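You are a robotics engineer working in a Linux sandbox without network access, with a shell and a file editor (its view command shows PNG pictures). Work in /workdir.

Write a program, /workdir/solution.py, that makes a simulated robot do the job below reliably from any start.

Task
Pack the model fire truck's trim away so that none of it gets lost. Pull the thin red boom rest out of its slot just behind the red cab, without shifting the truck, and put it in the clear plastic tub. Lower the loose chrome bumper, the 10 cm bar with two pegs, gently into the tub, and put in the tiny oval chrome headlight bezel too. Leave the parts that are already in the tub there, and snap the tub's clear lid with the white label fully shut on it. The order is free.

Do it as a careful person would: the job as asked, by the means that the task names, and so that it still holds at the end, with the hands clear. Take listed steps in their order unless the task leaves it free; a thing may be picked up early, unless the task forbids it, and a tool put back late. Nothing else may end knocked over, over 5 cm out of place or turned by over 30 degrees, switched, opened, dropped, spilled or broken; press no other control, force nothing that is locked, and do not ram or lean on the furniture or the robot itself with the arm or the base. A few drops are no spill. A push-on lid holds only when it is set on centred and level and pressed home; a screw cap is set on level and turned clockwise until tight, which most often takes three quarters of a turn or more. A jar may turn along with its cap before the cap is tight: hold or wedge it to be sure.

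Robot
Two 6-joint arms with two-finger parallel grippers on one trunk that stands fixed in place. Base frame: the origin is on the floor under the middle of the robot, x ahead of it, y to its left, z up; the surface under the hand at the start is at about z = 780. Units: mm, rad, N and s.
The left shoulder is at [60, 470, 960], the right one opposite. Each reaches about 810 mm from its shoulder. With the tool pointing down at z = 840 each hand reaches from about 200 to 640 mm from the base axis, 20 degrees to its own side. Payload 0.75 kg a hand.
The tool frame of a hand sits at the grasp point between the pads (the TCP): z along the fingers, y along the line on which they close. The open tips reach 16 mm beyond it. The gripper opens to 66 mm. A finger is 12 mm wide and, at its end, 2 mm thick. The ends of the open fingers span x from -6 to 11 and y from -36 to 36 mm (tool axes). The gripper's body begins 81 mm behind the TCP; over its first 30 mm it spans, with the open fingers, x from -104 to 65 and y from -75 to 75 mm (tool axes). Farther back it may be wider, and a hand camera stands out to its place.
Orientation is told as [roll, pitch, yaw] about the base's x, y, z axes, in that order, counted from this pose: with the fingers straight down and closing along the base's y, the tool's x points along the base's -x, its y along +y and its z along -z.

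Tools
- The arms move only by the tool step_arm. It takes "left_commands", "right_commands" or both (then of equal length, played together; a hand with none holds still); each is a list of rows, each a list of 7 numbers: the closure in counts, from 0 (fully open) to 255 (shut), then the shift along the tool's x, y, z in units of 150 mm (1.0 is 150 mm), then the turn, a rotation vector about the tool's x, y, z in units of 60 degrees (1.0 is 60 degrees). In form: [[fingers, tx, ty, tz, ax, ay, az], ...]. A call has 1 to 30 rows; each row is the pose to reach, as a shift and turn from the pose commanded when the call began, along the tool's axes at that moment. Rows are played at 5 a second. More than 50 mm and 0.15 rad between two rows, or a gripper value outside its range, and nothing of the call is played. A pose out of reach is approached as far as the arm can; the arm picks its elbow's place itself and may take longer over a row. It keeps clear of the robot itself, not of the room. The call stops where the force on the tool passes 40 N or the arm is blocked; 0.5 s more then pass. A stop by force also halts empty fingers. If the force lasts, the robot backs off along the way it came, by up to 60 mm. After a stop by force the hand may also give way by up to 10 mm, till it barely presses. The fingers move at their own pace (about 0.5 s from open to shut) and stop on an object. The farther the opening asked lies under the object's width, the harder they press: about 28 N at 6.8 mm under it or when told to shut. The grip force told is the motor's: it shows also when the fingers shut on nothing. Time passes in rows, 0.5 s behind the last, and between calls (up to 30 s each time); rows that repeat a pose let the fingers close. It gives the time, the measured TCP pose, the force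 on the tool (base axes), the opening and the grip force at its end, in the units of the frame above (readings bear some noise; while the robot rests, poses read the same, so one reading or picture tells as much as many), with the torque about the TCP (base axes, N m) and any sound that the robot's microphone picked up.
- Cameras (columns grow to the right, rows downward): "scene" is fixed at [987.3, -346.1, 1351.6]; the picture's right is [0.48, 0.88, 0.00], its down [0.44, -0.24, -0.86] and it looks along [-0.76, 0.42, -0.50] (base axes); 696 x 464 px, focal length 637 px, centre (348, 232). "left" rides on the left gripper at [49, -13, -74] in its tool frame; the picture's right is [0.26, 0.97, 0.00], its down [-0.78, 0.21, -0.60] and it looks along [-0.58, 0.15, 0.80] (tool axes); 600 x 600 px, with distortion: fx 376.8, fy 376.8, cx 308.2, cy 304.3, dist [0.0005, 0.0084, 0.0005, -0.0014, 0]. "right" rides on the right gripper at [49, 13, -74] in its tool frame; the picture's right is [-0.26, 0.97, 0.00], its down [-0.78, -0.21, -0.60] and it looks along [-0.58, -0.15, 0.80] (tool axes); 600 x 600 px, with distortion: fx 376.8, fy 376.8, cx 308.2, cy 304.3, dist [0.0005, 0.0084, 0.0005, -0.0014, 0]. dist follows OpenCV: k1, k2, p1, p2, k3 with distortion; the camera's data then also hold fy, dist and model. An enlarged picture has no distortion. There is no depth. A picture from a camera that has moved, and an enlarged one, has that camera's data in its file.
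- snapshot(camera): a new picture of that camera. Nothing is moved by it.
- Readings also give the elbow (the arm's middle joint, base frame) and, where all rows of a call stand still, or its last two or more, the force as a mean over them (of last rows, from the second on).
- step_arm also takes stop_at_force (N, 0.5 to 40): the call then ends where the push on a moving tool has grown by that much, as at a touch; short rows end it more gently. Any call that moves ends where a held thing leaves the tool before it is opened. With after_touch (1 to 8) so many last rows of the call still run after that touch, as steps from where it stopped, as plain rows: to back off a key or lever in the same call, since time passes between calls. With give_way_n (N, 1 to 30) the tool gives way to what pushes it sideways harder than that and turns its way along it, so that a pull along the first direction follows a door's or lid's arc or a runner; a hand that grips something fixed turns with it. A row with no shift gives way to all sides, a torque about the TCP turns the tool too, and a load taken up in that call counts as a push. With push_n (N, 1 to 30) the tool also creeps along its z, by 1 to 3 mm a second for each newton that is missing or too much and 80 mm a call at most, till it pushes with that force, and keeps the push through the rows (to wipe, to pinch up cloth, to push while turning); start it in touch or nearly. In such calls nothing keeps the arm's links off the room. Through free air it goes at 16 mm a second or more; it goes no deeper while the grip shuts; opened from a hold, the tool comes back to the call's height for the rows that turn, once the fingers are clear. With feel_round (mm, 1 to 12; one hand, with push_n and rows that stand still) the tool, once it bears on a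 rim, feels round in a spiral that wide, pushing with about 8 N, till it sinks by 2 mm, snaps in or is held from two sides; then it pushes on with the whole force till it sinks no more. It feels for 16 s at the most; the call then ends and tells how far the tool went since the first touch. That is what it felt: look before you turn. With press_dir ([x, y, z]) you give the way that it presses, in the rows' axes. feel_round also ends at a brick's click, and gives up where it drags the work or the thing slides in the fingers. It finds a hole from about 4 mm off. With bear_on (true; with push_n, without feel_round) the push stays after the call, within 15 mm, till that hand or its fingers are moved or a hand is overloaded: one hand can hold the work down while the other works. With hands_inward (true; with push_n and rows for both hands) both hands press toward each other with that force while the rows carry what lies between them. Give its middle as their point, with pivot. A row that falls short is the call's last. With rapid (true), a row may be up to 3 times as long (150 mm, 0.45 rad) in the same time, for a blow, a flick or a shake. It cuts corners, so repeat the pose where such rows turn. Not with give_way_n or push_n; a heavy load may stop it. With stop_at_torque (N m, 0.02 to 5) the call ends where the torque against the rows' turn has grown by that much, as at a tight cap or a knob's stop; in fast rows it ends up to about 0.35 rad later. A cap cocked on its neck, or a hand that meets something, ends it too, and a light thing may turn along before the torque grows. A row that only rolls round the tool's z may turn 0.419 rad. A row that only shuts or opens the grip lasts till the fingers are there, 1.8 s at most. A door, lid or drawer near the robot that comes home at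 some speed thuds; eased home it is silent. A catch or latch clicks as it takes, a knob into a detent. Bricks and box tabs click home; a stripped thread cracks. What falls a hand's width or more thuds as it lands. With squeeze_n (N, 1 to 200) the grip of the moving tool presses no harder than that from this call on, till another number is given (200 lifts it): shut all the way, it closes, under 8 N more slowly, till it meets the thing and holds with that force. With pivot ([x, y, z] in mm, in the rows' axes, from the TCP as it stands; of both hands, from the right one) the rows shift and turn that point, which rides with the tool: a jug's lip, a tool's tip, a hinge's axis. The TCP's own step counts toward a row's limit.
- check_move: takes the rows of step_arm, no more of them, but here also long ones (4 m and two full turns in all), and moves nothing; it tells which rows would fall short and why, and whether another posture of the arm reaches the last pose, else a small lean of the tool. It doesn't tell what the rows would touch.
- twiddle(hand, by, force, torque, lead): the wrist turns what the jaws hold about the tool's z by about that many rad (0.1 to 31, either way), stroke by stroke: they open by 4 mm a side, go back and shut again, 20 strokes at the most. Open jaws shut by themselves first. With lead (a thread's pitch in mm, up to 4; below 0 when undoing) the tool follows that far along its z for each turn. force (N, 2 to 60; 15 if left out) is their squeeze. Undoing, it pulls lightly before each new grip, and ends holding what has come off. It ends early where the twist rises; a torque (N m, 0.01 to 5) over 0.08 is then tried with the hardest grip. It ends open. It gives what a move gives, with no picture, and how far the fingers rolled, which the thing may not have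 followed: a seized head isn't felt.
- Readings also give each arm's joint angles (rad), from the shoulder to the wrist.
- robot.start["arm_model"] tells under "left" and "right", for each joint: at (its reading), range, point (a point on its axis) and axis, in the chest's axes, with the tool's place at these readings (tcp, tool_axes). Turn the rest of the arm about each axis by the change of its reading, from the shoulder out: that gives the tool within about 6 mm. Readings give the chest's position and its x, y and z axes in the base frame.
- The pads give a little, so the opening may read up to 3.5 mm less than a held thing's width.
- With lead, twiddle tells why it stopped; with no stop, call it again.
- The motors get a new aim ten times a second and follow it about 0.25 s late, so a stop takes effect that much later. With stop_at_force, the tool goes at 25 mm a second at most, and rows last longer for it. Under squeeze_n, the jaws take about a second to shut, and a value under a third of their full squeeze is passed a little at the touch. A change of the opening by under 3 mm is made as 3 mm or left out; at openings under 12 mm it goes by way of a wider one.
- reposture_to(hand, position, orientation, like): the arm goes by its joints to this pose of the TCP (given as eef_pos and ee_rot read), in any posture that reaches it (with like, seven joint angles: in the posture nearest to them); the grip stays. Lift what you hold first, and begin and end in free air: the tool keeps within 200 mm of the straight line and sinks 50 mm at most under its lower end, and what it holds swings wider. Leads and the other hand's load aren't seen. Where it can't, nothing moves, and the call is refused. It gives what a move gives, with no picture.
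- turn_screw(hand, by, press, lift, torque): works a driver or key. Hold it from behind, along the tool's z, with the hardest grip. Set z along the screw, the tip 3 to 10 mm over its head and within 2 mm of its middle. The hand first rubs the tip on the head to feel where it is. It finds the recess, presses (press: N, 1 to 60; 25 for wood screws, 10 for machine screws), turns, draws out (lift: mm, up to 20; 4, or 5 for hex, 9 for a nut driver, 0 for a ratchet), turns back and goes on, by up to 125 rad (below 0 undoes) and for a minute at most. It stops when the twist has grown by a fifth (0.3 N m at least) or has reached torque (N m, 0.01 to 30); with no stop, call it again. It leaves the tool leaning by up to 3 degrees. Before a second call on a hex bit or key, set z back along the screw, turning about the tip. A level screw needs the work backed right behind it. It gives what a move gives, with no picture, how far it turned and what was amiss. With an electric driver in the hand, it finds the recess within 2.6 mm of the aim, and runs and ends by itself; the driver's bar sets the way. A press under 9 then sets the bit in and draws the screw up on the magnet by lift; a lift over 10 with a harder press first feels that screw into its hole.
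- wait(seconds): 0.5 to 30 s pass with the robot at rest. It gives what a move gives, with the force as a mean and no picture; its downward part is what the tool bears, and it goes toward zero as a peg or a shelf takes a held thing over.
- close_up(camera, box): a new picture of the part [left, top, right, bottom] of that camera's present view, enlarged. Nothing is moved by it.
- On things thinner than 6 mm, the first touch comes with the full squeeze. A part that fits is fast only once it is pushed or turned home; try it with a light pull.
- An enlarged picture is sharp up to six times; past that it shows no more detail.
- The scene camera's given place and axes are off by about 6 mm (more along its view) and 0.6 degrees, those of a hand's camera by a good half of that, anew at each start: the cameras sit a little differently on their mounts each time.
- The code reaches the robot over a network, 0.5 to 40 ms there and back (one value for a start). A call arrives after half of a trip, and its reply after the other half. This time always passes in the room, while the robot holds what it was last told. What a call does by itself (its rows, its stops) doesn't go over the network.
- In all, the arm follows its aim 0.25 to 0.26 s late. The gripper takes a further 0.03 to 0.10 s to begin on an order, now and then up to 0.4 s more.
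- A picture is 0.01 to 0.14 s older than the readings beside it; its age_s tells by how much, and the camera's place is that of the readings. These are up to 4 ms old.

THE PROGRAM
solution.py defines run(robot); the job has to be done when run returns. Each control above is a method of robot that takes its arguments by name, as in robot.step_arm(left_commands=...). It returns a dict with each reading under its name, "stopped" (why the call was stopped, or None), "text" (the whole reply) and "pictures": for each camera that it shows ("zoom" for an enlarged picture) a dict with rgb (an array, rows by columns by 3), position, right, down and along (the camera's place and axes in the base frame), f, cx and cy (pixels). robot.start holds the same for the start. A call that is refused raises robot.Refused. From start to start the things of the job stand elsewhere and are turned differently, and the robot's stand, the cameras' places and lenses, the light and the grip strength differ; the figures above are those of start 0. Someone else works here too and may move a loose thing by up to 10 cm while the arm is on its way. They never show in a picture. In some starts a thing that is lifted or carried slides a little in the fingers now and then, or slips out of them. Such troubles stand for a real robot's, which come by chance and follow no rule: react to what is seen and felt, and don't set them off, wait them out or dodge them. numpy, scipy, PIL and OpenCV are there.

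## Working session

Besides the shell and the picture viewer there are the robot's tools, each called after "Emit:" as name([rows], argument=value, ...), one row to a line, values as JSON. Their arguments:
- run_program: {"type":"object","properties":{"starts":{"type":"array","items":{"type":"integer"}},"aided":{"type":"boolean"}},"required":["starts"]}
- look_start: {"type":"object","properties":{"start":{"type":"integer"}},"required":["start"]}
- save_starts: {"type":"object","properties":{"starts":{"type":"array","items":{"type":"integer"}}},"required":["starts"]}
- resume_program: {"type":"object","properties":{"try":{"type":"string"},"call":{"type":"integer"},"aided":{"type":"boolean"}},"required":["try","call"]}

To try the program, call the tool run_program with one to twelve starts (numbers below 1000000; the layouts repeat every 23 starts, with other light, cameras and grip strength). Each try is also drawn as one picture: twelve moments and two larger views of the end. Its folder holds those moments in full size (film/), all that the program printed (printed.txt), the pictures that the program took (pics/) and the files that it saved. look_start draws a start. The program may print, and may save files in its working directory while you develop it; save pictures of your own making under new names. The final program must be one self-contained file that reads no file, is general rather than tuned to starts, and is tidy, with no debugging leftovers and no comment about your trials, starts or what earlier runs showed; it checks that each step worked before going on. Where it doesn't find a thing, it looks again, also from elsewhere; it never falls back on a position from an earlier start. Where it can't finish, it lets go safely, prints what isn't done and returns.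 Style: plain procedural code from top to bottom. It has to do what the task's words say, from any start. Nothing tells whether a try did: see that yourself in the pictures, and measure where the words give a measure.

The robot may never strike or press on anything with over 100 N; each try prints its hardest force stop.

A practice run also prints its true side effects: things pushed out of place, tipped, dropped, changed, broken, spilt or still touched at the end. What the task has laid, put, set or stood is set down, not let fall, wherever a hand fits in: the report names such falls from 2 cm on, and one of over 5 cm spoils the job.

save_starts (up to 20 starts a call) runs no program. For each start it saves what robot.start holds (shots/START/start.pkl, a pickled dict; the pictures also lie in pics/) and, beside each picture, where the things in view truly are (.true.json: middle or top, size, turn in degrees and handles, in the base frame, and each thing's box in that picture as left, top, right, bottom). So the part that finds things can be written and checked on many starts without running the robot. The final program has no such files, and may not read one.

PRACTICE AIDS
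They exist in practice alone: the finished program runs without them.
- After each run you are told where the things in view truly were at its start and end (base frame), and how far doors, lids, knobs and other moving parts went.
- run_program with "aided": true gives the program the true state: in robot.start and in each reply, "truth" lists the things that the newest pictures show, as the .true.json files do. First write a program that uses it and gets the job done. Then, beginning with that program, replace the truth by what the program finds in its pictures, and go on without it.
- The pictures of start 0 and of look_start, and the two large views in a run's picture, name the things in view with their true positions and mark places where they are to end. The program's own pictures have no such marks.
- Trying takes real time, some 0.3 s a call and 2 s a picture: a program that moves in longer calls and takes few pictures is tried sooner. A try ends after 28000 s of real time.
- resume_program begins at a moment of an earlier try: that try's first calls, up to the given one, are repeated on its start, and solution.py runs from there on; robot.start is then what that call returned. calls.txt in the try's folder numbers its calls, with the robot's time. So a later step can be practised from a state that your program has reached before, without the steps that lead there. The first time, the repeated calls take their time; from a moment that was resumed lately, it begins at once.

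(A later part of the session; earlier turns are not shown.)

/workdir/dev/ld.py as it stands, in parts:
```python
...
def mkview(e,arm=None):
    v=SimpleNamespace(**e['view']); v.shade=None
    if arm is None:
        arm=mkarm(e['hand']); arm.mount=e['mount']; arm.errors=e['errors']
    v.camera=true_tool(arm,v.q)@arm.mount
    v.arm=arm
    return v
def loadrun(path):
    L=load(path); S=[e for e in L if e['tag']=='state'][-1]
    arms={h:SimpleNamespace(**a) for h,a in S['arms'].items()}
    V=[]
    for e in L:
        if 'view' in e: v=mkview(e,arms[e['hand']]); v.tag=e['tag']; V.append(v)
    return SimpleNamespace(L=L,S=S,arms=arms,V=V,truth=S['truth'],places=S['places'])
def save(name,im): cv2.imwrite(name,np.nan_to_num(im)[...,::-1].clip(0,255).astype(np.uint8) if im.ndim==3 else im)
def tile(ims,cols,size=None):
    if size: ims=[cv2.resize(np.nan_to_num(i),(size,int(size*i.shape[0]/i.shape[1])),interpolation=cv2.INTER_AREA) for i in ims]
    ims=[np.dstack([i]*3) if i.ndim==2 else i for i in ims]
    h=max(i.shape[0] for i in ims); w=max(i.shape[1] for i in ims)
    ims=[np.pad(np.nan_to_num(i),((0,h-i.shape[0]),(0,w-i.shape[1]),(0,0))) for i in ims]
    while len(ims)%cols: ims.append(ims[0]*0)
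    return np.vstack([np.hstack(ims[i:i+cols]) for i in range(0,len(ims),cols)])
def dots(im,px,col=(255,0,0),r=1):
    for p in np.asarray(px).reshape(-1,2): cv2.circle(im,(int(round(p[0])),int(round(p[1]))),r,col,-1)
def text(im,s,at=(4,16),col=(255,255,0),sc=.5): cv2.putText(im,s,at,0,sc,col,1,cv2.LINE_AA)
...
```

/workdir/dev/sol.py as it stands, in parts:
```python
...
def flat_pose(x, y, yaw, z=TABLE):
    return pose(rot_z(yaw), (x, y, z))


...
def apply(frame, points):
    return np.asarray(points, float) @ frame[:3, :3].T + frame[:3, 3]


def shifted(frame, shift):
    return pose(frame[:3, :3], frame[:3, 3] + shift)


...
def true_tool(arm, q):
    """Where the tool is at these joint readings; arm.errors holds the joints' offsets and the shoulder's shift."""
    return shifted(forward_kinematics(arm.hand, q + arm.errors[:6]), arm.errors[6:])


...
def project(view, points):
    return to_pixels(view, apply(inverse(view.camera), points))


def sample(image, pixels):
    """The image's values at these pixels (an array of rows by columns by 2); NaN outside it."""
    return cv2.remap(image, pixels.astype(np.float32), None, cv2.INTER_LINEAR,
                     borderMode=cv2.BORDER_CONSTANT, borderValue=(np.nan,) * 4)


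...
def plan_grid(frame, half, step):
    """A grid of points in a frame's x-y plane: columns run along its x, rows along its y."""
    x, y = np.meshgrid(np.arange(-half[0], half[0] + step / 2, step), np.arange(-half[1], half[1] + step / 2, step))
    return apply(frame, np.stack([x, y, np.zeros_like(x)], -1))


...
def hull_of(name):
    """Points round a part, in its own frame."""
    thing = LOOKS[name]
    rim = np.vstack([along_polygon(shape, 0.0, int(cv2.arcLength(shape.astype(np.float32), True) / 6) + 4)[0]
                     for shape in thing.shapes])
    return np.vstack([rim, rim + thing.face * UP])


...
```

Emit:
run_program(starts=[1012,1013,1014,1015,1016,1017], aided=true)

```text
start 1012: the program ran to its end; ended at 408 s after 231 calls; force stops 0; side effects: none; picture: runs/037_start1012/film.png
truly, at the start (base frame, mm): boom rest middle [638.0, 53.0, 854.0], turned -89.0 degrees; parts tub middle [414.0, 41.0, 805.0], turned -124.0 degrees; chrome bumper middle [376.0, 179.0, 792.0], turned -89.0 degrees; headlight bezel middle [433.0, 264.0, 782.0], turned -26.0 degrees; tub lid middle [380.0, -150.0, 783.0], turned -90.0 degrees; roof beacon middle [419.0, 23.0, 786.0], turned -128.0 degrees; model extinguisher middle [376.0, 61.0, 785.0], turned -118.0 degrees; model extinguisher middle [389.0, 78.0, 785.0], turned -128.0 degrees; roof beacon middle [439.0, 48.0, 786.0], turned -128.0 degrees; rear left wheel middle [608.0, -175.0, 804.0], turned to -0.0 degrees (shut 0.0, open 360.0); model fire truck middle [640.0, -49.0, 824.0], turned -89.0 degrees; front left wheel middle [595.0, 104.0, 804.0], turned to -0.0 degrees (shut 0.0, open 360.0); truck cab middle [637.0, 128.0, 841.0], turned -89.0 degrees; magnifier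 head middle [652.0, 268.0, 1254.0], turned to -0.0 degrees (shut -15.0, open 60.0)
truly, at the end (base frame, mm): boom rest middle [382.0, 33.0, 783.0], turned -147.0 degrees; parts tub middle [414.0, 44.0, 805.0], turned -125.0 degrees; chrome bumper middle [447.0, 22.0, 794.0], turned 176.0 degrees; headlight bezel middle [419.0, 66.0, 783.0], turned -35.0 degrees; wax tin middle [555.0, -480.0, 787.0], turned -90.0 degrees; cement brush middle [545.0, -661.0, 783.0], turned -92.0 degrees; dusting brush middle [507.0, -684.0, 785.0], turned -89.0 degrees; wide paint brush middle [580.0, -662.0, 784.0], turned -86.0 degrees; fine paint brush middle [612.0, -661.0, 783.0], turned -89.0 degrees; mixing cup middle [670.0, -570.0, 801.0], turned -90.0 degrees; magnifier head middle [652.0, 268.0, 1254.0], turned to -0.0 degrees (shut -15.0, open 60.0)
truly, parts that move: rear left wheel turns from 0 (shut) to 360 (open) degrees: -0 at the start, -0 to 5.6 on the way, 5.6 at the end; front left wheel turns from 0 (shut) to 360 (open) degrees: -0 at the start, -0 to 5.6 on the way, 5.6 at the end; magnifier head turns from -15 (shut) to 60 (open) degrees: -0 at the start, -0 to -0 on the way, -0 at the end; clothes peg leg turns from 0 (shut) to 14 (open) degrees: -0 at the start, -0 to -0 on the way, -0 at the end; clothes peg leg turns from 0 (shut) to 14 (open) degrees: -0 at the start, -0 to -0 on the way, -0 at the end; clothes peg leg turns from 0 (shut) to 14 (open) degrees: -0 at the start, -0 to -0 on the way, -0 at the end; clothes peg leg turns from 0 (shut) to 14 (open) degrees: -0 at the start, -0 to -0 on the way, -0 at the end; front right wheel turns from 0 (shut) to 360 (open) degrees: -0 at the start, -0 to 5.6 on the way, 5.6 at the end
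The trim is in the tub and the lid is shut.
 224   391s        !! stopped None ['heard: snap']

start 1013: the program ran to its end; ended at 441 s after 246 calls; force stops 0; side effects: none; picture: runs/037_start1013/film.png
truly, at the start (base frame, mm): boom rest middle [638.0, 53.0, 854.0], turned -89.0 degrees; parts tub middle [378.0, 47.0, 805.0], turned 162.0 degrees; chrome bumper middle [458.0, 224.0, 792.0], turned 156.0 degrees; headlight bezel middle [248.0, 230.0, 782.0], turned -175.0 degrees; tub lid middle [380.0, -150.0, 783.0], turned -90.0 degrees; roof beacon middle [392.0, 25.0, 786.0], turned 158.0 degrees; roof beacon middle [362.0, 37.0, 786.0], turned 158.0 degrees; model extinguisher middle [407.0, 81.0, 785.0], turned 158.0 degrees; model extinguisher middle [386.0, 89.0, 785.0], turned 168.0 degrees; rear left wheel middle [608.0, -175.0, 804.0], turned to -0.0 degrees (shut 0.0, open 360.0); model fire truck middle [640.0, -49.0, 824.0], turned -89.0 degrees; front left wheel middle [595.0, 104.0, 804.0], turned to -0.0 degrees (shut 0.0, open 360.0); truck cab middle [637.0, 128.0, 841.0], turned -89.0 degrees; rear right wheel middle [677.0, -173.0, 804.0], turned to -0.0 degrees (shut 0.0, open 360.0); front right wheel middle [679.0, 106.0, 804.0], turned to -0.0 degrees (shut 0.0, open 360.0)
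truly, at the end (base frame, mm): boom rest middle [341.0, 71.0, 783.0], turned 155.0 degrees; parts tub middle [370.0, 48.0, 805.0], turned 163.0 degrees; chrome bumper middle [356.0, -6.0, 794.0], turned -107.0 degrees; headlight bezel middle [388.0, 53.0, 783.0], turned -107.0 degrees; wax tin middle [555.0, -480.0, 787.0], turned -90.0 degrees; cement brush middle [545.0, -661.0, 783.0], turned -92.0 degrees; dusting brush middle [507.0, -684.0, 785.0], turned -89.0 degrees; wide paint brush middle [580.0, -662.0, 784.0], turned -86.0 degrees; fine paint brush middle [612.0, -661.0, 783.0], turned -89.0 degrees; mixing cup middle [670.0, -570.0, 801.0], turned -90.0 degrees; model extinguisher middle [379.0, 90.0, 785.0], turned 169.0 degrees
truly, parts that move: rear left wheel turns from 0 (shut) to 360 (open) degrees: -0 at the start, -9.5 to -0 on the way, -9.5 at the end; front left wheel turns from 0 (shut) to 360 (open) degrees: -0 at the start, -10.2 to -0 on the way, -10.2 at the end; rear right wheel turns from 0 (shut) to 360 (open) degrees: -0 at the start, -9.4 to -0 on the way, -9.4 at the end; front right wheel turns from 0 (shut) to 360 (open) degrees: -0 at the start, -10.2 to -0 on the way, -10.2 at the end; clothes peg leg turns from 0 (shut) to 14 (open) degrees: -0 at the start, -0 to -0 on the way, -0 at the end; clothes peg leg turns from 0 (shut) to 14 (open) degrees: -0 at the start, -0 to -0 on the way, -0 at the end; clothes peg leg turns from 0 (shut) to 14 (open) degrees: -0 at the start, -0 to -0 on the way, -0 at the end; clothes peg leg turns from 0 (shut) to 14 (open) degrees: -0 at the start, -0 to -0 on the way, -0 at the end
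The trim is in the tub and the lid is shut.
 239   425s        !! stopped None ['heard: snap']

start 1014: the program ran to its end; ended at 439 s after 249 calls; force stops 0; side effects: none; picture: runs/037_start1014/film.png
truly, at the start (base frame, mm): boom rest middle [638.0, 53.0, 854.0], turned -89.0 degrees; parts tub middle [405.0, 39.0, 805.0], turned -171.0 degrees; chrome bumper middle [348.0, 218.0, 792.0], turned 177.0 degrees; headlight bezel middle [295.0, 220.0, 782.0], turned 55.0 degrees; tub lid middle [380.0, -150.0, 783.0], turned -90.0 degrees; roof beacon middle [395.0, 23.0, 786.0], turned -175.0 degrees; roof beacon middle [427.0, 25.0, 786.0], turned -175.0 degrees; model extinguisher middle [394.0, 80.0, 785.0], turned -165.0 degrees; model extinguisher middle [416.0, 82.0, 785.0], turned -175.0 degrees; rear left wheel middle [608.0, -175.0, 804.0], turned to -0.0 degrees (shut 0.0, open 360.0); model fire truck middle [640.0, -49.0, 824.0], turned -89.0 degrees; front left wheel middle [595.0, 104.0, 804.0], turned to -0.0 degrees (shut 0.0, open 360.0); truck cab middle [637.0, 128.0, 841.0], turned -89.0 degrees
truly, at the end (base frame, mm): boom rest middle [368.0, 52.0, 783.0], turned 172.0 degrees; parts tub middle [404.0, 43.0, 805.0], turned -171.0 degrees; chrome bumper middle [410.0, 4.0, 794.0], turned 128.0 degrees; headlight bezel middle [423.0, 54.0, 783.0], turned 99.0 degrees; wax tin middle [555.0, -480.0, 787.0], turned -90.0 degrees; cement brush middle [545.0, -661.0, 783.0], turned -92.0 degrees; dusting brush middle [507.0, -684.0, 785.0], turned -89.0 degrees; wide paint brush middle [580.0, -662.0, 784.0], turned -86.0 degrees; fine paint brush middle [612.0, -661.0, 783.0], turned -89.0 degrees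; mixing cup middle [670.0, -570.0, 801.0], turned -90.0 degrees
truly, parts that move: rear left wheel turns from 0 (shut) to 360 (open) degrees: -0 at the start, -5.6 to -0 on the way, -5.6 at the end; front left wheel turns from 0 (shut) to 360 (open) degrees: -0 at the start, -5.6 to -0 on the way, -5.6 at the end; clothes peg leg turns from 0 (shut) to 14 (open) degrees: -0 at the start, -0 to -0 on the way, -0 at the end; clothes peg leg turns from 0 (shut) to 14 (open) degrees: -0 at the start, -0 to -0 on the way, -0 at the end; clothes peg leg turns from 0 (shut) to 14 (open) degrees: -0 at the start, -0 to -0 on the way, -0 at the end; clothes peg leg turns from 0 (shut) to 14 (open) degrees: -0 at the start, -0 to -0 on the way, -0 at the end
The trim is in the tub and the lid is shut.
 179   312s       !! stopped stopped in row 7 (right hand): the held thing left the tool; the commanded pose is now the measured one []
 194   340s       !! stopped stopped in row 21 (right hand): the held thing left the tool; the commanded pose is now the measured one []
 242   422s        !! stopped None ['heard: snap']

start 1015: the program ran to its end; ended at 413 s after 235 calls; force stops 0; side effects: none; picture: runs/037_start1015/film.png
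truly, at the start (base frame, mm): boom rest middle [638.0, 53.0, 854.0], turned -89.0 degrees; parts tub middle [368.0, 36.0, 805.0], turned -80.0 degrees; chrome bumper middle [335.0, 272.0, 792.0], turned -18.0 degrees; headlight bezel middle [449.0, 150.0, 782.0], turned -24.0 degrees; tub lid middle [380.0, -150.0, 783.0], turned -90.0 degrees; model extinguisher middle [327.0, 23.0, 785.0], turned -74.0 degrees; roof beacon middle [385.0, 27.0, 786.0], turned -84.0 degrees; model extinguisher middle [324.0, 45.0, 785.0], turned -84.0 degrees; roof beacon middle [381.0, 59.0, 786.0], turned -84.0 degrees; truck cab middle [637.0, 128.0, 841.0], turned -89.0 degrees; rear left wheel middle [608.0, -175.0, 804.0], turned to -0.0 degrees (shut 0.0, open 360.0); front left wheel middle [595.0, 104.0, 804.0], turned to -0.0 degrees (shut 0.0, open 360.0); model fire truck middle [640.0, -49.0, 824.0], turned -89.0 degrees; front right wheel middle [679.0, 106.0, 804.0], turned to -0.0 degrees (shut 0.0, open 360.0)
truly, at the end (base frame, mm): boom rest middle [360.0, 1.0, 783.0], turned -108.0 degrees; parts tub middle [368.0, 38.0, 805.0], turned -80.0 degrees; chrome bumper middle [426.0, 47.0, 794.0], turned 11.0 degrees; headlight bezel middle [357.0, 55.0, 783.0], turned -170.0 degrees; clothes peg leg middle [521.0, 590.0, 790.0], turned to -0.0 degrees (shut 0.0, open 14.0); wax tin middle [555.0, -480.0, 787.0], turned -90.0 degrees; clothes peg middle [520.0, 585.0, 784.0], turned -95.0 degrees; clothes peg leg middle [550.0, 590.0, 790.0], turned to -0.0 degrees (shut 0.0, open 14.0); clothes peg middle [550.0, 585.0, 784.0], turned -87.0 degrees; clothes peg leg middle [579.0, 590.0, 790.0], turned to -0.0 degrees (shut 0.0, open 14.0); clothes peg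 middle [580.0, 585.0, 784.0], turned -79.0 degrees; cement brush middle [545.0, -661.0, 783.0], turned -92.0 degrees; dusting brush middle [507.0, -684.0, 785.0], turned -89.0 degrees; wide paint brush middle [580.0, -662.0, 784.0], turned -86.0 degrees; fine paint brush middle [612.0, -661.0, 783.0], turned -89.0 degrees; mixing cup middle [670.0, -570.0, 801.0], turned -90.0 degrees
truly, parts that move: rear left wheel turns from 0 (shut) to 360 (open) degrees: -0 at the start, -0 to 0.6 on the way, 0.6 at the end; front left wheel turns from 0 (shut) to 360 (open) degrees: -0 at the start, -0 to 0.6 on the way, 0.6 at the end; front right wheel turns from 0 (shut) to 360 (open) degrees: -0 at the start, -0 to 0.6 on the way, 0.6 at the end; clothes peg leg turns from 0 (shut) to 14 (open) degrees: -0 at the start, -0 to -0 on the way, -0 at the end; clothes peg leg turns from 0 (shut) to 14 (open) degrees: -0 at the start, -0 to -0 on the way, -0 at the end; clothes peg leg turns from 0 (shut) to 14 (open) degrees: -0 at the start, -0 to -0 on the way, -0 at the end; clothes peg leg turns from 0 (shut) to 14 (open) degrees: -0 at the start, -0 to -0 on the way, -0 at the end
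The trim is in the tub and the lid is shut.
 228   396s        !! stopped None ['heard: snap']

start 1016: the program ran to its end; ended at 402 s after 230 calls; force stops 0; side effects: none; picture: runs/037_start1016/film.png
truly, at the start (base frame, mm): boom rest middle [638.0, 103.0, 854.0], turned -89.0 degrees; parts tub middle [380.0, 80.0, 805.0], turned -90.0 degrees; chrome bumper middle [388.0, 217.0, 792.0], turned 62.0 degrees; headlight bezel middle [264.0, 225.0, 782.0], turned -83.0 degrees; model extinguisher middle [337.0, 75.0, 785.0], turned -84.0 degrees; tub lid middle [380.0, -100.0, 783.0], turned -90.0 degrees; model extinguisher middle [339.0, 97.0, 785.0], turned -94.0 degrees; roof beacon middle [395.0, 68.0, 786.0], turned -94.0 degrees; roof beacon middle [397.0, 100.0, 786.0], turned -94.0 degrees; magnifier head middle [652.0, 318.0, 1254.0], turned to -0.0 degrees (shut -15.0, open 60.0); truck cab middle [637.0, 178.0, 841.0], turned -89.0 degrees; front left wheel middle [595.0, 154.0, 804.0], turned to -0.0 degrees (shut 0.0, open 360.0); rear left wheel middle [608.0, -125.0, 804.0], turned to -0.0 degrees (shut 0.0, open 360.0); model fire truck middle [640.0, 1.0, 824.0], turned -89.0 degrees
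truly, at the end (base frame, mm): boom rest middle [369.0, 47.0, 783.0], turned -116.0 degrees; parts tub middle [381.0, 79.0, 805.0], turned -90.0 degrees; chrome bumper middle [420.0, 81.0, 794.0], turned -150.0 degrees; headlight bezel middle [373.0, 97.0, 783.0], turned -179.0 degrees; wax tin middle [555.0, -430.0, 787.0], turned -90.0 degrees; dusting brush middle [507.0, -634.0, 785.0], turned -89.0 degrees; cement brush middle [545.0, -611.0, 783.0], turned -92.0 degrees; wide paint brush middle [580.0, -612.0, 784.0], turned -86.0 degrees; fine paint brush middle [612.0, -611.0, 783.0], turned -89.0 degrees; mixing cup middle [670.0, -520.0, 801.0], turned -90.0 degrees; magnifier head middle [652.0, 318.0, 1254.0], turned to -0.0 degrees (shut -15.0, open 60.0); tub lid middle [381.0, 79.0, 828.0], turned -90.0 degrees; mixing cup middle [695.0, -590.0, 801.0], turned -90.0 degrees; model extinguisher middle [339.0, 96.0, 785.0], turned -94.0 degrees; roof beacon middle [397.0, 99.0, 786.0], turned -95.0 degrees
truly, parts that move: magnifier head turns from -15 (shut) to 60 (open) degrees: -0 at the start, -0 to -0 on the way, -0 at the end; front left wheel turns from 0 (shut) to 360 (open) degrees: -0 at the start, -5.6 to 0.9 on the way, -5.6 at the end; rear left wheel turns from 0 (shut) to 360 (open) degrees: -0 at the start, -5.6 to -0 on the way, -5.6 at the end; clothes peg leg turns from 0 (shut) to 14 (open) degrees: -0 at the start, -0 to -0 on the way, -0 at the end; clothes peg leg turns from 0 (shut) to 14 (open) degrees: -0 at the start, -0 to -0 on the way, -0 at the end; clothes peg leg turns from 0 (shut) to 14 (open) degrees: -0 at the start, -0 to -0 on the way, -0 at the end; clothes peg leg turns from 0 (shut) to 14 (open) degrees: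 -0 at the start, -0 to -0 on the way, -0 at the end; front right wheel turns from 0 (shut) to 360 (open) degrees: -0 at the start, -0 to -0 on the way, -0 at the end
The trim is in the tub and the lid is shut.
 223   386s        !! stopped None ['heard: snap']

start 1017: the program ran to its end; ended at 438 s after 247 calls; force stops 0; side effects: none; picture: runs/037_start1017/film.png
truly, at the start (base frame, mm): boom rest middle [638.0, 53.0, 854.0], turned -89.0 degrees; parts tub middle [380.0, 30.0, 805.0], turned -90.0 degrees; chrome bumper middle [372.0, 248.0, 792.0], turned 58.0 degrees; headlight bezel middle [345.0, 115.0, 782.0], turned 84.0 degrees; tub lid middle [380.0, -150.0, 783.0], turned -90.0 degrees; model extinguisher middle [337.0, 25.0, 785.0], turned -84.0 degrees; roof beacon middle [395.0, 18.0, 786.0], turned -94.0 degrees; model extinguisher middle [339.0, 47.0, 785.0], turned -94.0 degrees; roof beacon middle [397.0, 50.0, 786.0], turned -94.0 degrees; rear left wheel middle [608.0, -175.0, 804.0], turned to -0.0 degrees (shut 0.0, open 360.0); model fire truck middle [640.0, -49.0, 824.0], turned -89.0 degrees; magnifier head middle [652.0, 268.0, 1254.0], turned to -0.0 degrees (shut -15.0, open 60.0); truck cab middle [637.0, 128.0, 841.0], turned -89.0 degrees; front left wheel middle [595.0, 104.0, 804.0], turned to -0.0 degrees (shut 0.0, open 360.0); front right wheel middle [679.0, 106.0, 804.0], turned to -0.0 degrees (shut 0.0, open 360.0)
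truly, at the end (base frame, mm): boom rest middle [424.0, 22.0, 783.0], turned -175.0 degrees; parts tub middle [376.0, 32.0, 805.0], turned -90.0 degrees; chrome bumper middle [320.0, 29.0, 796.0], turned 180.0 degrees; headlight bezel middle [373.0, -3.0, 783.0], turned 77.0 degrees; wax tin middle [555.0, -480.0, 787.0], turned -90.0 degrees; cement brush middle [545.0, -661.0, 783.0], turned -92.0 degrees; dusting brush middle [507.0, -684.0, 785.0], turned -89.0 degrees; wide paint brush middle [580.0, -662.0, 784.0], turned -86.0 degrees; fine paint brush middle [612.0, -661.0, 783.0], turned -89.0 degrees; mixing cup middle [670.0, -570.0, 801.0], turned -90.0 degrees; magnifier head middle [652.0, 268.0, 1254.0], turned to -0.0 degrees (shut -15.0, open 60.0)
truly, parts that move: rear left wheel turns from 0 (shut) to 360 (open) degrees: -0 at the start, -1.9 to -0 on the way, -1.9 at the end; magnifier head turns from -15 (shut) to 60 (open) degrees: -0 at the start, -0 to -0 on the way, -0 at the end; front left wheel turns from 0 (shut) to 360 (open) degrees: -0 at the start, -1.9 to -0 on the way, -1.9 at the end; front right wheel turns from 0 (shut) to 360 (open) degrees: -0 at the start, -1.9 to -0 on the way, -1.9 at the end; clothes peg leg turns from 0 (shut) to 14 (open) degrees: -0 at the start, -0 to -0 on the way, -0 at the end; clothes peg leg turns from 0 (shut) to 14 (open) degrees: -0 at the start, -0 to -0 on the way, -0 at the end; clothes peg leg turns from 0 (shut) to 14 (open) degrees: -0 at the start, -0 to -0 on the way, -0 at the end; clothes peg leg turns from 0 (shut) to 14 (open) degrees: -0 at the start, -0 to -0 on the way, -0 at the end
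The trim is in the tub and the lid is shut.
 240   421s        !! stopped None ['heard: snap']
```

```bash
cd /workdir/dev; cat > t42.py <<'E'
from ld import *
import sys
name=sys.argv[1]; ims=[]
for run in sys.argv[3:]:
    R=loadrun(run)
    for e in R.L:
        if e['tag']=='inhand' and e['name']==name and e['where'] in sys.argv[2].split(','):
            v=mkview(e); im=v.rgb.copy(); place=true_tool(v.arm,v.q)@e['held']
            dots(im,project(v,apply(place,hull_of(name))),(0,255,0),1); text(im,run[-4:]+e['where'],sc=.8,at=(4,24)); ims.append(im)
save('m1.png',tile(ims,4,380))
E
python3 t42.py bumper lifted,over 037_start101{2,3,4,5,6,7}
```

```text
(no output)
```

View /workdir/dev/m1.png

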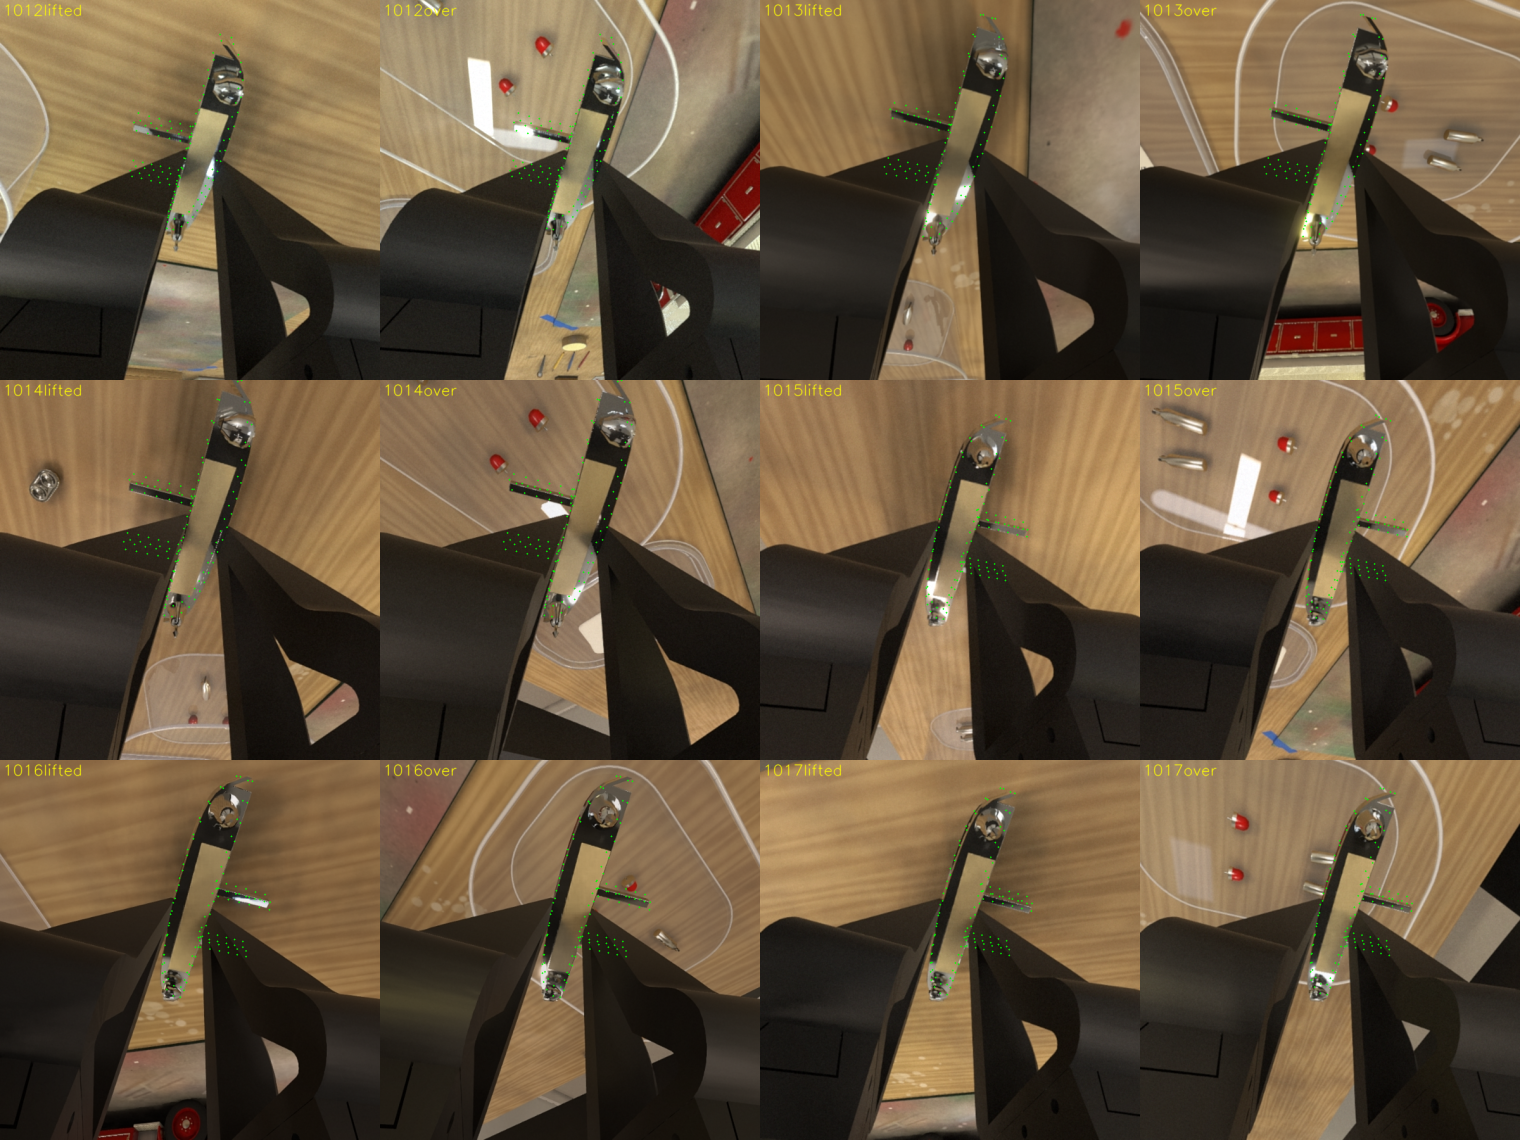

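```bash
cd /workdir/dev; cat > t43.py <<'E'
from ld import *
import sys
ims=[]
for run in sys.argv[1:]:
    R=loadrun(run)
    for e in R.L:
        if e['tag']=='inhand' and e['name']=='bumper':
            v=mkview(e); place=true_tool(v.arm,v.q)@e['held']
            g=plan_grid(shifted(place,place[:3,2]*7.5),(60,8),0.125)
            im=np.nan_to_num(sample(v.rgb.astype(np.float32),project(v,g)))[::2].copy()
            im=im.astype(np.uint8)
            for x in(-30,0,30): cv2.line(im,(int((x+60)*8),0),(int((x+60)*8),8),(0,255,0),1)
            for y in(0,5): cv2.line(im,(0,int((y+8)*4)),(960,int((y+8)*4)),(0,0,255),1) if e['where']=='lifted' else 0
            text(im,run[-4:]+e['where']); ims.append(im)
save('m1.png',tile(ims,1))
E
python3 t43.py 037_start101{2,3,4,5,6,7}
```

```text
(no output)
```

View /workdir/dev/m1.png

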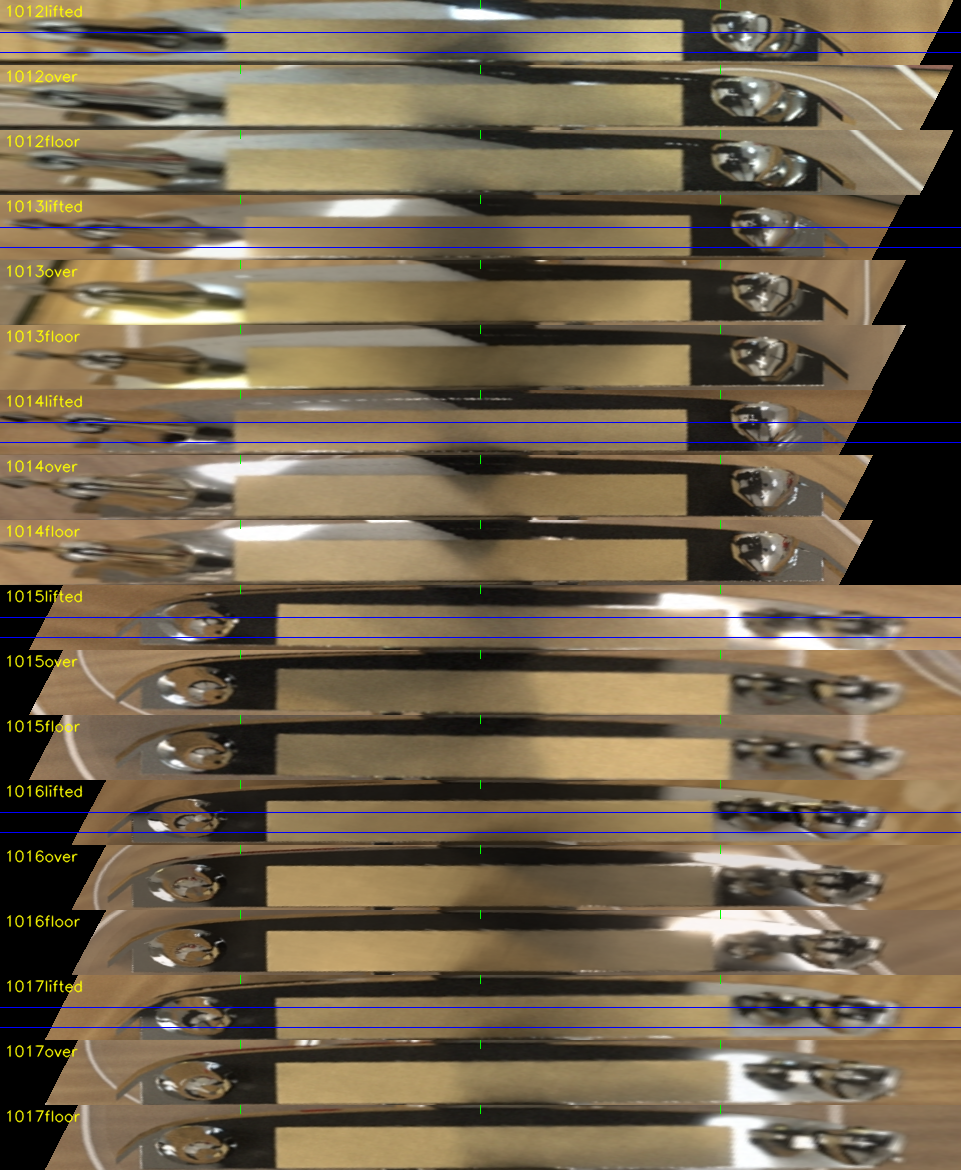

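```bash
cd /workdir/dev; cat > t44.py <<'E'
from ld import *
import sys
ims=[]
for run in ('031_start15','031_start16','030_start16'):
    R=loadrun(run); t=R.truth['chrome bumper']; print(run,t)
    c=np.array(t['centre']); n=0
    for v in R.V:
        if v.tag=='pick' and n<4:
            p=project(v,c)
            if (p>60).all() and (p<540).all() and v.focal[0]<400:
                g=plan_grid(flat_pose(c[0],c[1],0,788),(75,75),0.4)
                im=np.nan_to_num(sample(v.rgb.astype(np.float32),project(v,g))).astype(np.uint8); text(im,run); ims.append(im); n+=1
    while len(ims)%4: ims.append(ims[0]*0)
save('m1.png',tile(ims,4))
E
python3 t44.py; grep -h "TRUTH chrome" ../runs/031_start1[56]/trace.txt ../runs/030_start16/trace.txt
```

```text
031_start15 {'name': 'chrome bumper', 'centre': [400.0, 171.0, 794.0], 'size': [37.0, 96.0, 25.0], 'yaw': -78.0, 'tilt': 120, 'foot_top_z': [772.0, 817.0]}
031_start16 {'name': 'chrome bumper', 'centre': [395.0, 113.0, 799.0], 'size': [37.0, 96.0, 25.0], 'yaw': -15.0, 'tilt': 90, 'foot_top_z': [778.0, 819.0]}
030_start16 {'name': 'chrome bumper', 'centre': [413.0, 75.0, 805.0], 'size': [37.0, 96.0, 25.0], 'yaw': -176.0, 'tilt': 69, 'foot_top_z': [762.0, 848.0]}
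  66   134s        TRUTH chrome bumper [432.0, 209.0, 802.0] 123.0 0
  72   145s      TRUTH chrome bumper [415.0, 217.0, 794.0] -119.0 120
  81   168s      TRUTH chrome bumper [400.0, 171.0, 794.0] -78.0 120
  64   133s        TRUTH chrome bumper [299.0, 229.0, 804.0] 147.0 1
  71   149s      TRUTH chrome bumper [395.0, 113.0, 799.0] -15.0 90
  64   134s        TRUTH chrome bumper [300.0, 228.0, 804.0] 147.0 1
  71   152s      TRUTH chrome bumper [372.0, 116.0, 811.0] -162.0 48
 126   278s       TRUTH chrome bumper [375.0, 115.0, 810.0] -163.0 49
 298   588s      TRUTH chrome bumper [375.0, 117.0, 810.0] -164.0 49
 310   609s      TRUTH chrome bumper [382.0, 118.0, 808.0] -164.0 57
 318   626s       TRUTH chrome bumper [386.0, 118.0, 807.0] -162.0 63
 330   652s       TRUTH chrome bumper [386.0, 113.0, 807.0] -160.0 64
 342   678s       TRUTH chrome bumper [390.0, 107.0, 805.0] -153.0 75
 359   707s      TRUTH chrome bumper [392.0, 107.0, 805.0] -157.0 72
 362   712s       TRUTH chrome bumper [397.0, 105.0, 804.0] -149.0 80
 383   748s      TRUTH chrome bumper [403.0, 104.0, 805.0] -162.0 71
 407   789s      TRUTH chrome bumper [405.0, 105.0, 805.0] -161.0 72
 413   796s      TRUTH chrome bumper [411.0, 102.0, 805.0] -163.0 74
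 420   807s       TRUTH chrome bumper [413.0, 101.0, 805.0] -168.0 72
 432   834s       TRUTH chrome bumper [415.0, 86.0, 805.0] -176.0 69
 444   856s       TRUTH chrome bumper [411.0, 73.0, 805.0] -175.0 69
 466   892s      TRUTH chrome bumper [413.0, 75.0, 805.0] -176.0 69
```

View /workdir/dev/m1.png

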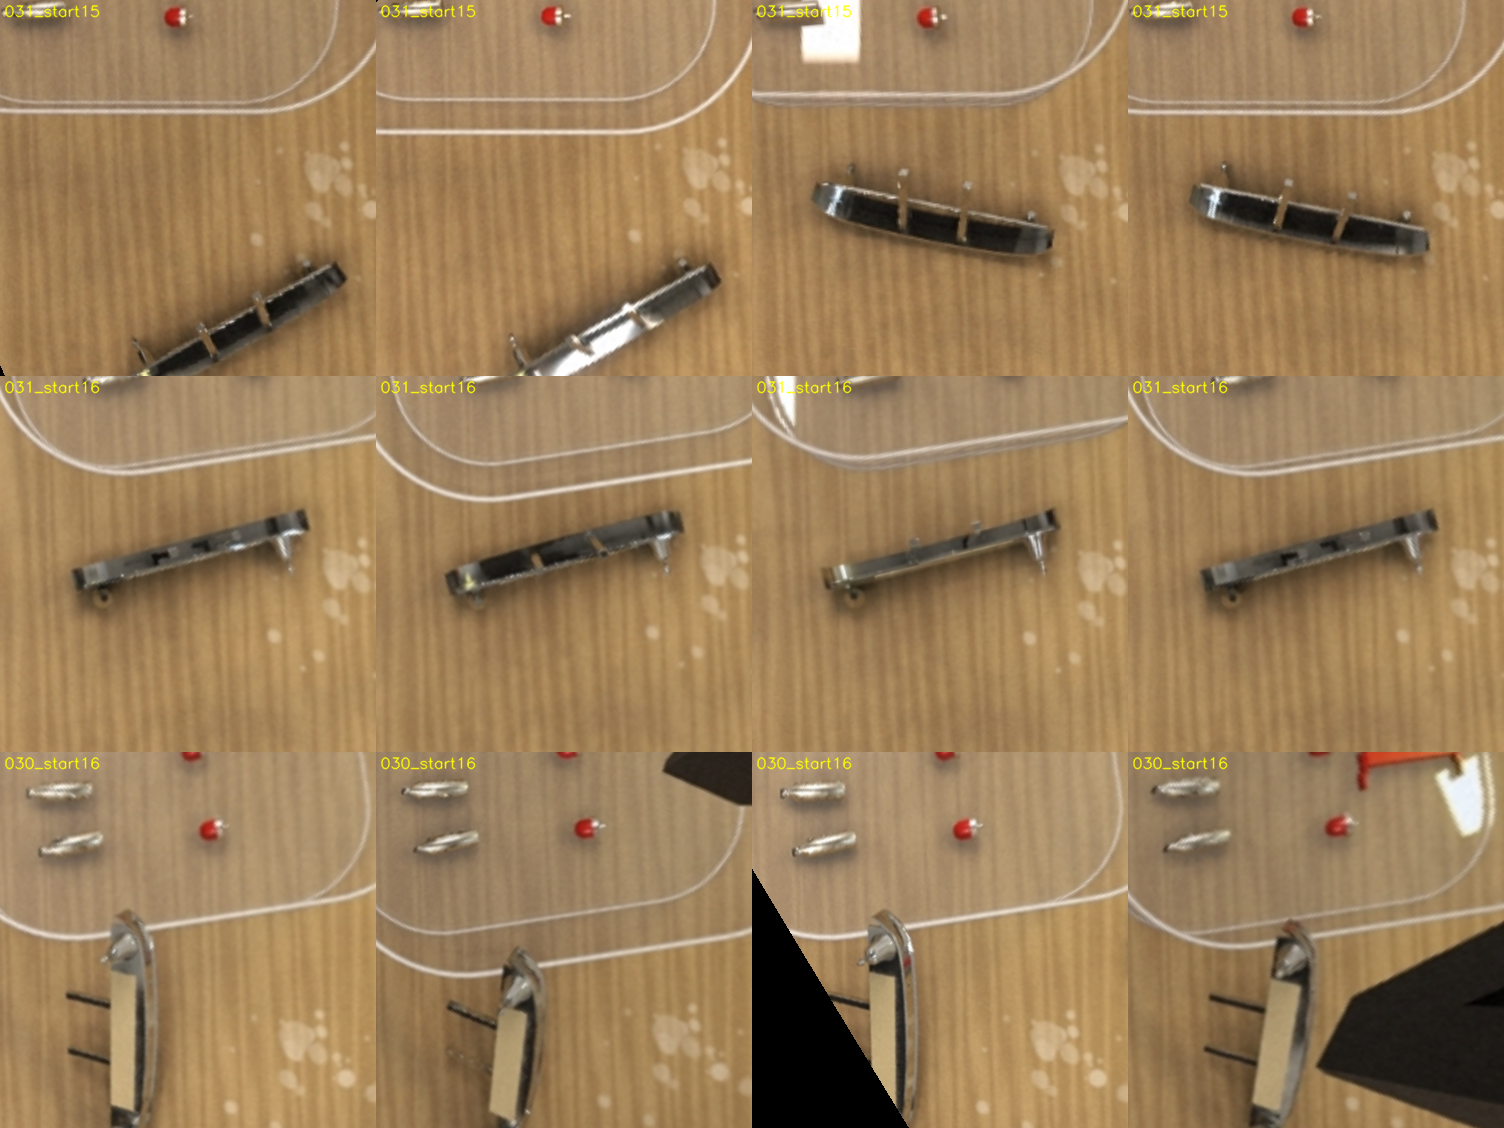

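```bash
cd /workdir; awk '/DROPPED boom/{p=1} p{print} /pack boom/{p=0}' runs/031_start16/trace.txt | cut -c1-150 | sed 's/  */ /g' | head -36; echo; awk '/DROPPED boom/{p=1} p{print} /pack boom/{p=0}' runs/030_start17/trace.txt | cut -c1-150 | sed 's/  */ /g' | head -32
```

```text
 162 346s !! DROPPED boom rest tip [492.9 35.7 889. ] open 0.0 F [-2. 2. -4.]
 162 346s stow left -> False 
 166 357s TRUTH boom rest [557.0, 21.0, 785.0] 12.0 90
 167 357s match_closely view boom rest in its slot <658.4 94.5 780.0 y0.0 t0.0> -> (0.46 <621.9 93.5 780.0 y2.2 t0.0>) 
 167 357s confirm view boom rest in its slot [641.4 57.5 780. ] (90 130) arr -> None 
 167 357s grip_in_slot -> None 
 170 365s likely_places (view) boom rest -> () 
 172 367s likely_places (view) boom rest -> (<558.0 25.0 780.0 y-81.7 t0.0>) 
 172 367s best_grasp boom rest <558.0 25.0 780.0 y-81.7 t0.0> -> None 
 172 367s grip_lying boom rest <558.0 25.0 780.0 y-81.7 t0.0> -> None 
 172 367s stray_patch view boom rest -> <551.7 24.7 780.0 y104.1 t0.0> 
 172 367s lay_flat <551.7 24.7 780.0 y104.1 t0.0> -> None 
 174 371s likely_places (view) boom rest -> (<556.5 24.0 780.0 y-81.7 t0.0>) 
 174 371s best_grasp boom rest <556.5 24.0 780.0 y-81.7 t0.0> -> None 
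 174 371s grip_lying boom rest <556.5 24.0 780.0 y-81.7 t0.0> -> None 
 174 371s stray_patch view boom rest -> <555.5 28.7 780.0 y102.4 t0.0> 
 174 371s lay_flat <555.5 28.7 780.0 y102.4 t0.0> -> None 
 176 374s likely_places (view) boom rest -> () 
 189 392s survey 0.00 370.00 -> None 
 189 392s likely_places (view view view view) boom rest -> (<558.0 23.3 780.0 y-81.7 t0.0>) 
 189 392s best_grasp boom rest <558.0 23.3 780.0 y-81.7 t0.0> -> None 
 189 392s grip_lying boom rest <558.0 23.3 780.0 y-81.7 t0.0> -> None 
 203 418s survey 0.70 430.00 -> None 
 203 418s likely_places (view view view view) boom rest -> (<556.5 25.3 780.0 y-81.7 t0.0>) 
 203 418s best_grasp boom rest <556.5 25.3 780.0 y-81.7 t0.0> -> None 
 203 418s grip_lying boom rest <556.5 25.3 780.0 y-81.7 t0.0> -> None 
 217 442s survey -0.70 320.00 -> None 
 217 442s likely_places (view view view view) boom rest -> (<556.5 23.9 780.0 y-81.7 t0.0>) 
 217 442s best_grasp boom rest <556.5 23.9 780.0 y-81.7 t0.0> -> None 
 217 442s grip_lying boom rest <556.5 23.9 780.0 y-81.7 t0.0> -> None 
 217 442s pick boom rest -> None 
 220 452s refit_ring view tub -> True <405.3 13.0 779.9 y171.3 t0.0>
 220 452s find_ring left tub -> view 
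 225 458s tub_off_from_afar -> [-9.6 -3.2 0.1] 
 225 458s inspect_tub -> True ('[-9.6 -3.2 0.1]', 1089, None)
 225 458s pack boom rest -> False 

 127 234s !! DROPPED boom rest tip [482.7 55.2 892.1] open 0.0 F [ 2. -2. -7.]
 127 234s stow left -> False 
 130 238s TRUTH boom rest [546.0, 104.0, 785.0] 124.0 90
 131 238s match_closely view boom rest in its slot <637.7 88.5 780.0 y0.0 t0.0> -> (0.41 <635.1 88.4 780.0 y2.2 t0.0>) 
 132 238s match_closely view boom rest in its slot <545.7 82.5 780.0 y0.0 t0.0> -> (0.33 <588.1 79.9 780.0 y-10.8 t0.0>) 
 132 238s confirm view boom rest in its slot [635.7 54.5 780. ] (90 130) arr -> None 
 132 238s grip_in_slot -> None 
 135 247s likely_places (view) boom rest -> (<543.0 108.6 780.0 y-143.5 t0.0>) 
 135 247s best_grasp boom rest <543.0 108.6 780.0 y-143.5 t0.0> -> left c11.8 w18 <541.0 111.0 798.7 y-142.4 t16.0> [ 0.6 -0.2 -0.8] 
 139 256s match_closely view boom rest <542.5 109.6 780.0 y-143.5 t0.0> -> (0.90 <542.5 110.0 780.0 y-145.6 t0.0>) 
 139 256s confirm view boom rest [543. 108.6 780. ] (110 110) -> <542.5 110.0 780.0 y-145.6 t0.0> 
 150 272s arrive left <540.5 112.5 800.2 y-144.4 t16.0> [ 0.6 -0.2 -0.8] -> False off [-1.6 1.6 -2.2] F [-19. 14. 4.]
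 153 276s let_go left 30.00 -> None tip [543.6 108.6 852.2] open 29.7 F [-0. 1. -9.]
 153 276s best_grasp boom rest <542.5 110.0 780.0 y-145.6 t0.0> -> left c11.8 w18 <540.5 112.5 798.7 y-144.4 t16.0> [ 0.6 -0.2 -0.8] 
 157 281s match_closely view boom rest <542.0 109.5 780.0 y-143.5 t0.0> -> (0.90 <542.7 110.0 780.0 y-145.6 t0.0>) 
 157 281s confirm view boom rest [542.5 110. 780. ] (110 110) -> <542.7 110.0 780.0 y-145.6 t0.0> 
 168 298s arrive left <540.7 112.5 800.2 y-144.4 t16.0> [ 0.6 -0.2 -0.8] -> True off [-0.5 0.6 -2. ] F [-14. 11. 4.]
 170 301s take left boom rest <542.7 110.0 780.0 y-145.6 t0.0> 17.70 -> False tip [544.2 108.5 785.9] open 0.0 F [-6. 4. 6.]
 173 306s let_go left 30.00 -> None tip [544.7 108.2 852.4] open 30.0 F [-0. 0. -8.]
 173 306s best_grasp boom rest <542.7 110.0 780.0 y-145.6 t0.0> -> left c11.8 w18 <540.7 112.5 798.7 y-144.4 t16.0> [ 0.6 -0.2 -0.8] 
 176 311s TRUTH boom rest [553.0, 94.0, 785.0] 125.0 90
 177 311s match_closely view boom rest <549.7 99.0 780.0 y-143.5 t0.0> -> (0.90 <549.9 99.9 780.0 y-145.6 t0.0>) 
 177 311s confirm view boom rest [542.7 110. 780. ] (110 110) -> <549.9 99.9 780.0 y-145.6 t0.0> 
 177 311s best_grasp boom rest <549.9 99.9 780.0 y-145.6 t0.0> -> left c13.8 w18 <545.8 102.9 799.5 y-143.0 t24.0> [ 0.6 -0.2 -0.8] 
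 180 316s match_closely view boom rest <549.4 99.4 780.0 y-143.5 t0.0> -> (0.89 <549.3 99.9 780.0 y-143.5 t0.0>) 
 180 316s confirm view boom rest [549.9 99.9 780. ] (110 110) -> <549.3 99.9 780.0 y-143.5 t0.0> 
 191 332s arrive left <545.1 102.7 801.0 y-140.9 t24.0> [ 0.6 -0.2 -0.8] -> False off [ 0.7 0.9 -3.2] F [-16. 13. 6.]
 194 337s let_go left 30.00 -> None tip [548.3 99.7 851.1] open 30.0 F [ 0. -1. -9.]
 194 337s grip_lying boom rest <543.0 108.6 780.0 y-143.5 t0.0> -> None 
 197 341s likely_places (view) boom rest -> (<549.0 99.9 780.0 y-143.5 t0.0>) 
 197 341s best_grasp boom rest <549.0 99.9 780.0 y-143.5 t0.0> -> left c13.9 w18 <544.8 102.7 799.5 y-140.9 t24.0> [ 0.6 -0.2 -0.8] 
 200 347s match_closely view boom rest <550.0 99.4 780.0 y-143.5 t0.0> -> (0.89 <549.5 99.9 780.0 y-143.5 t0.0>) 
```

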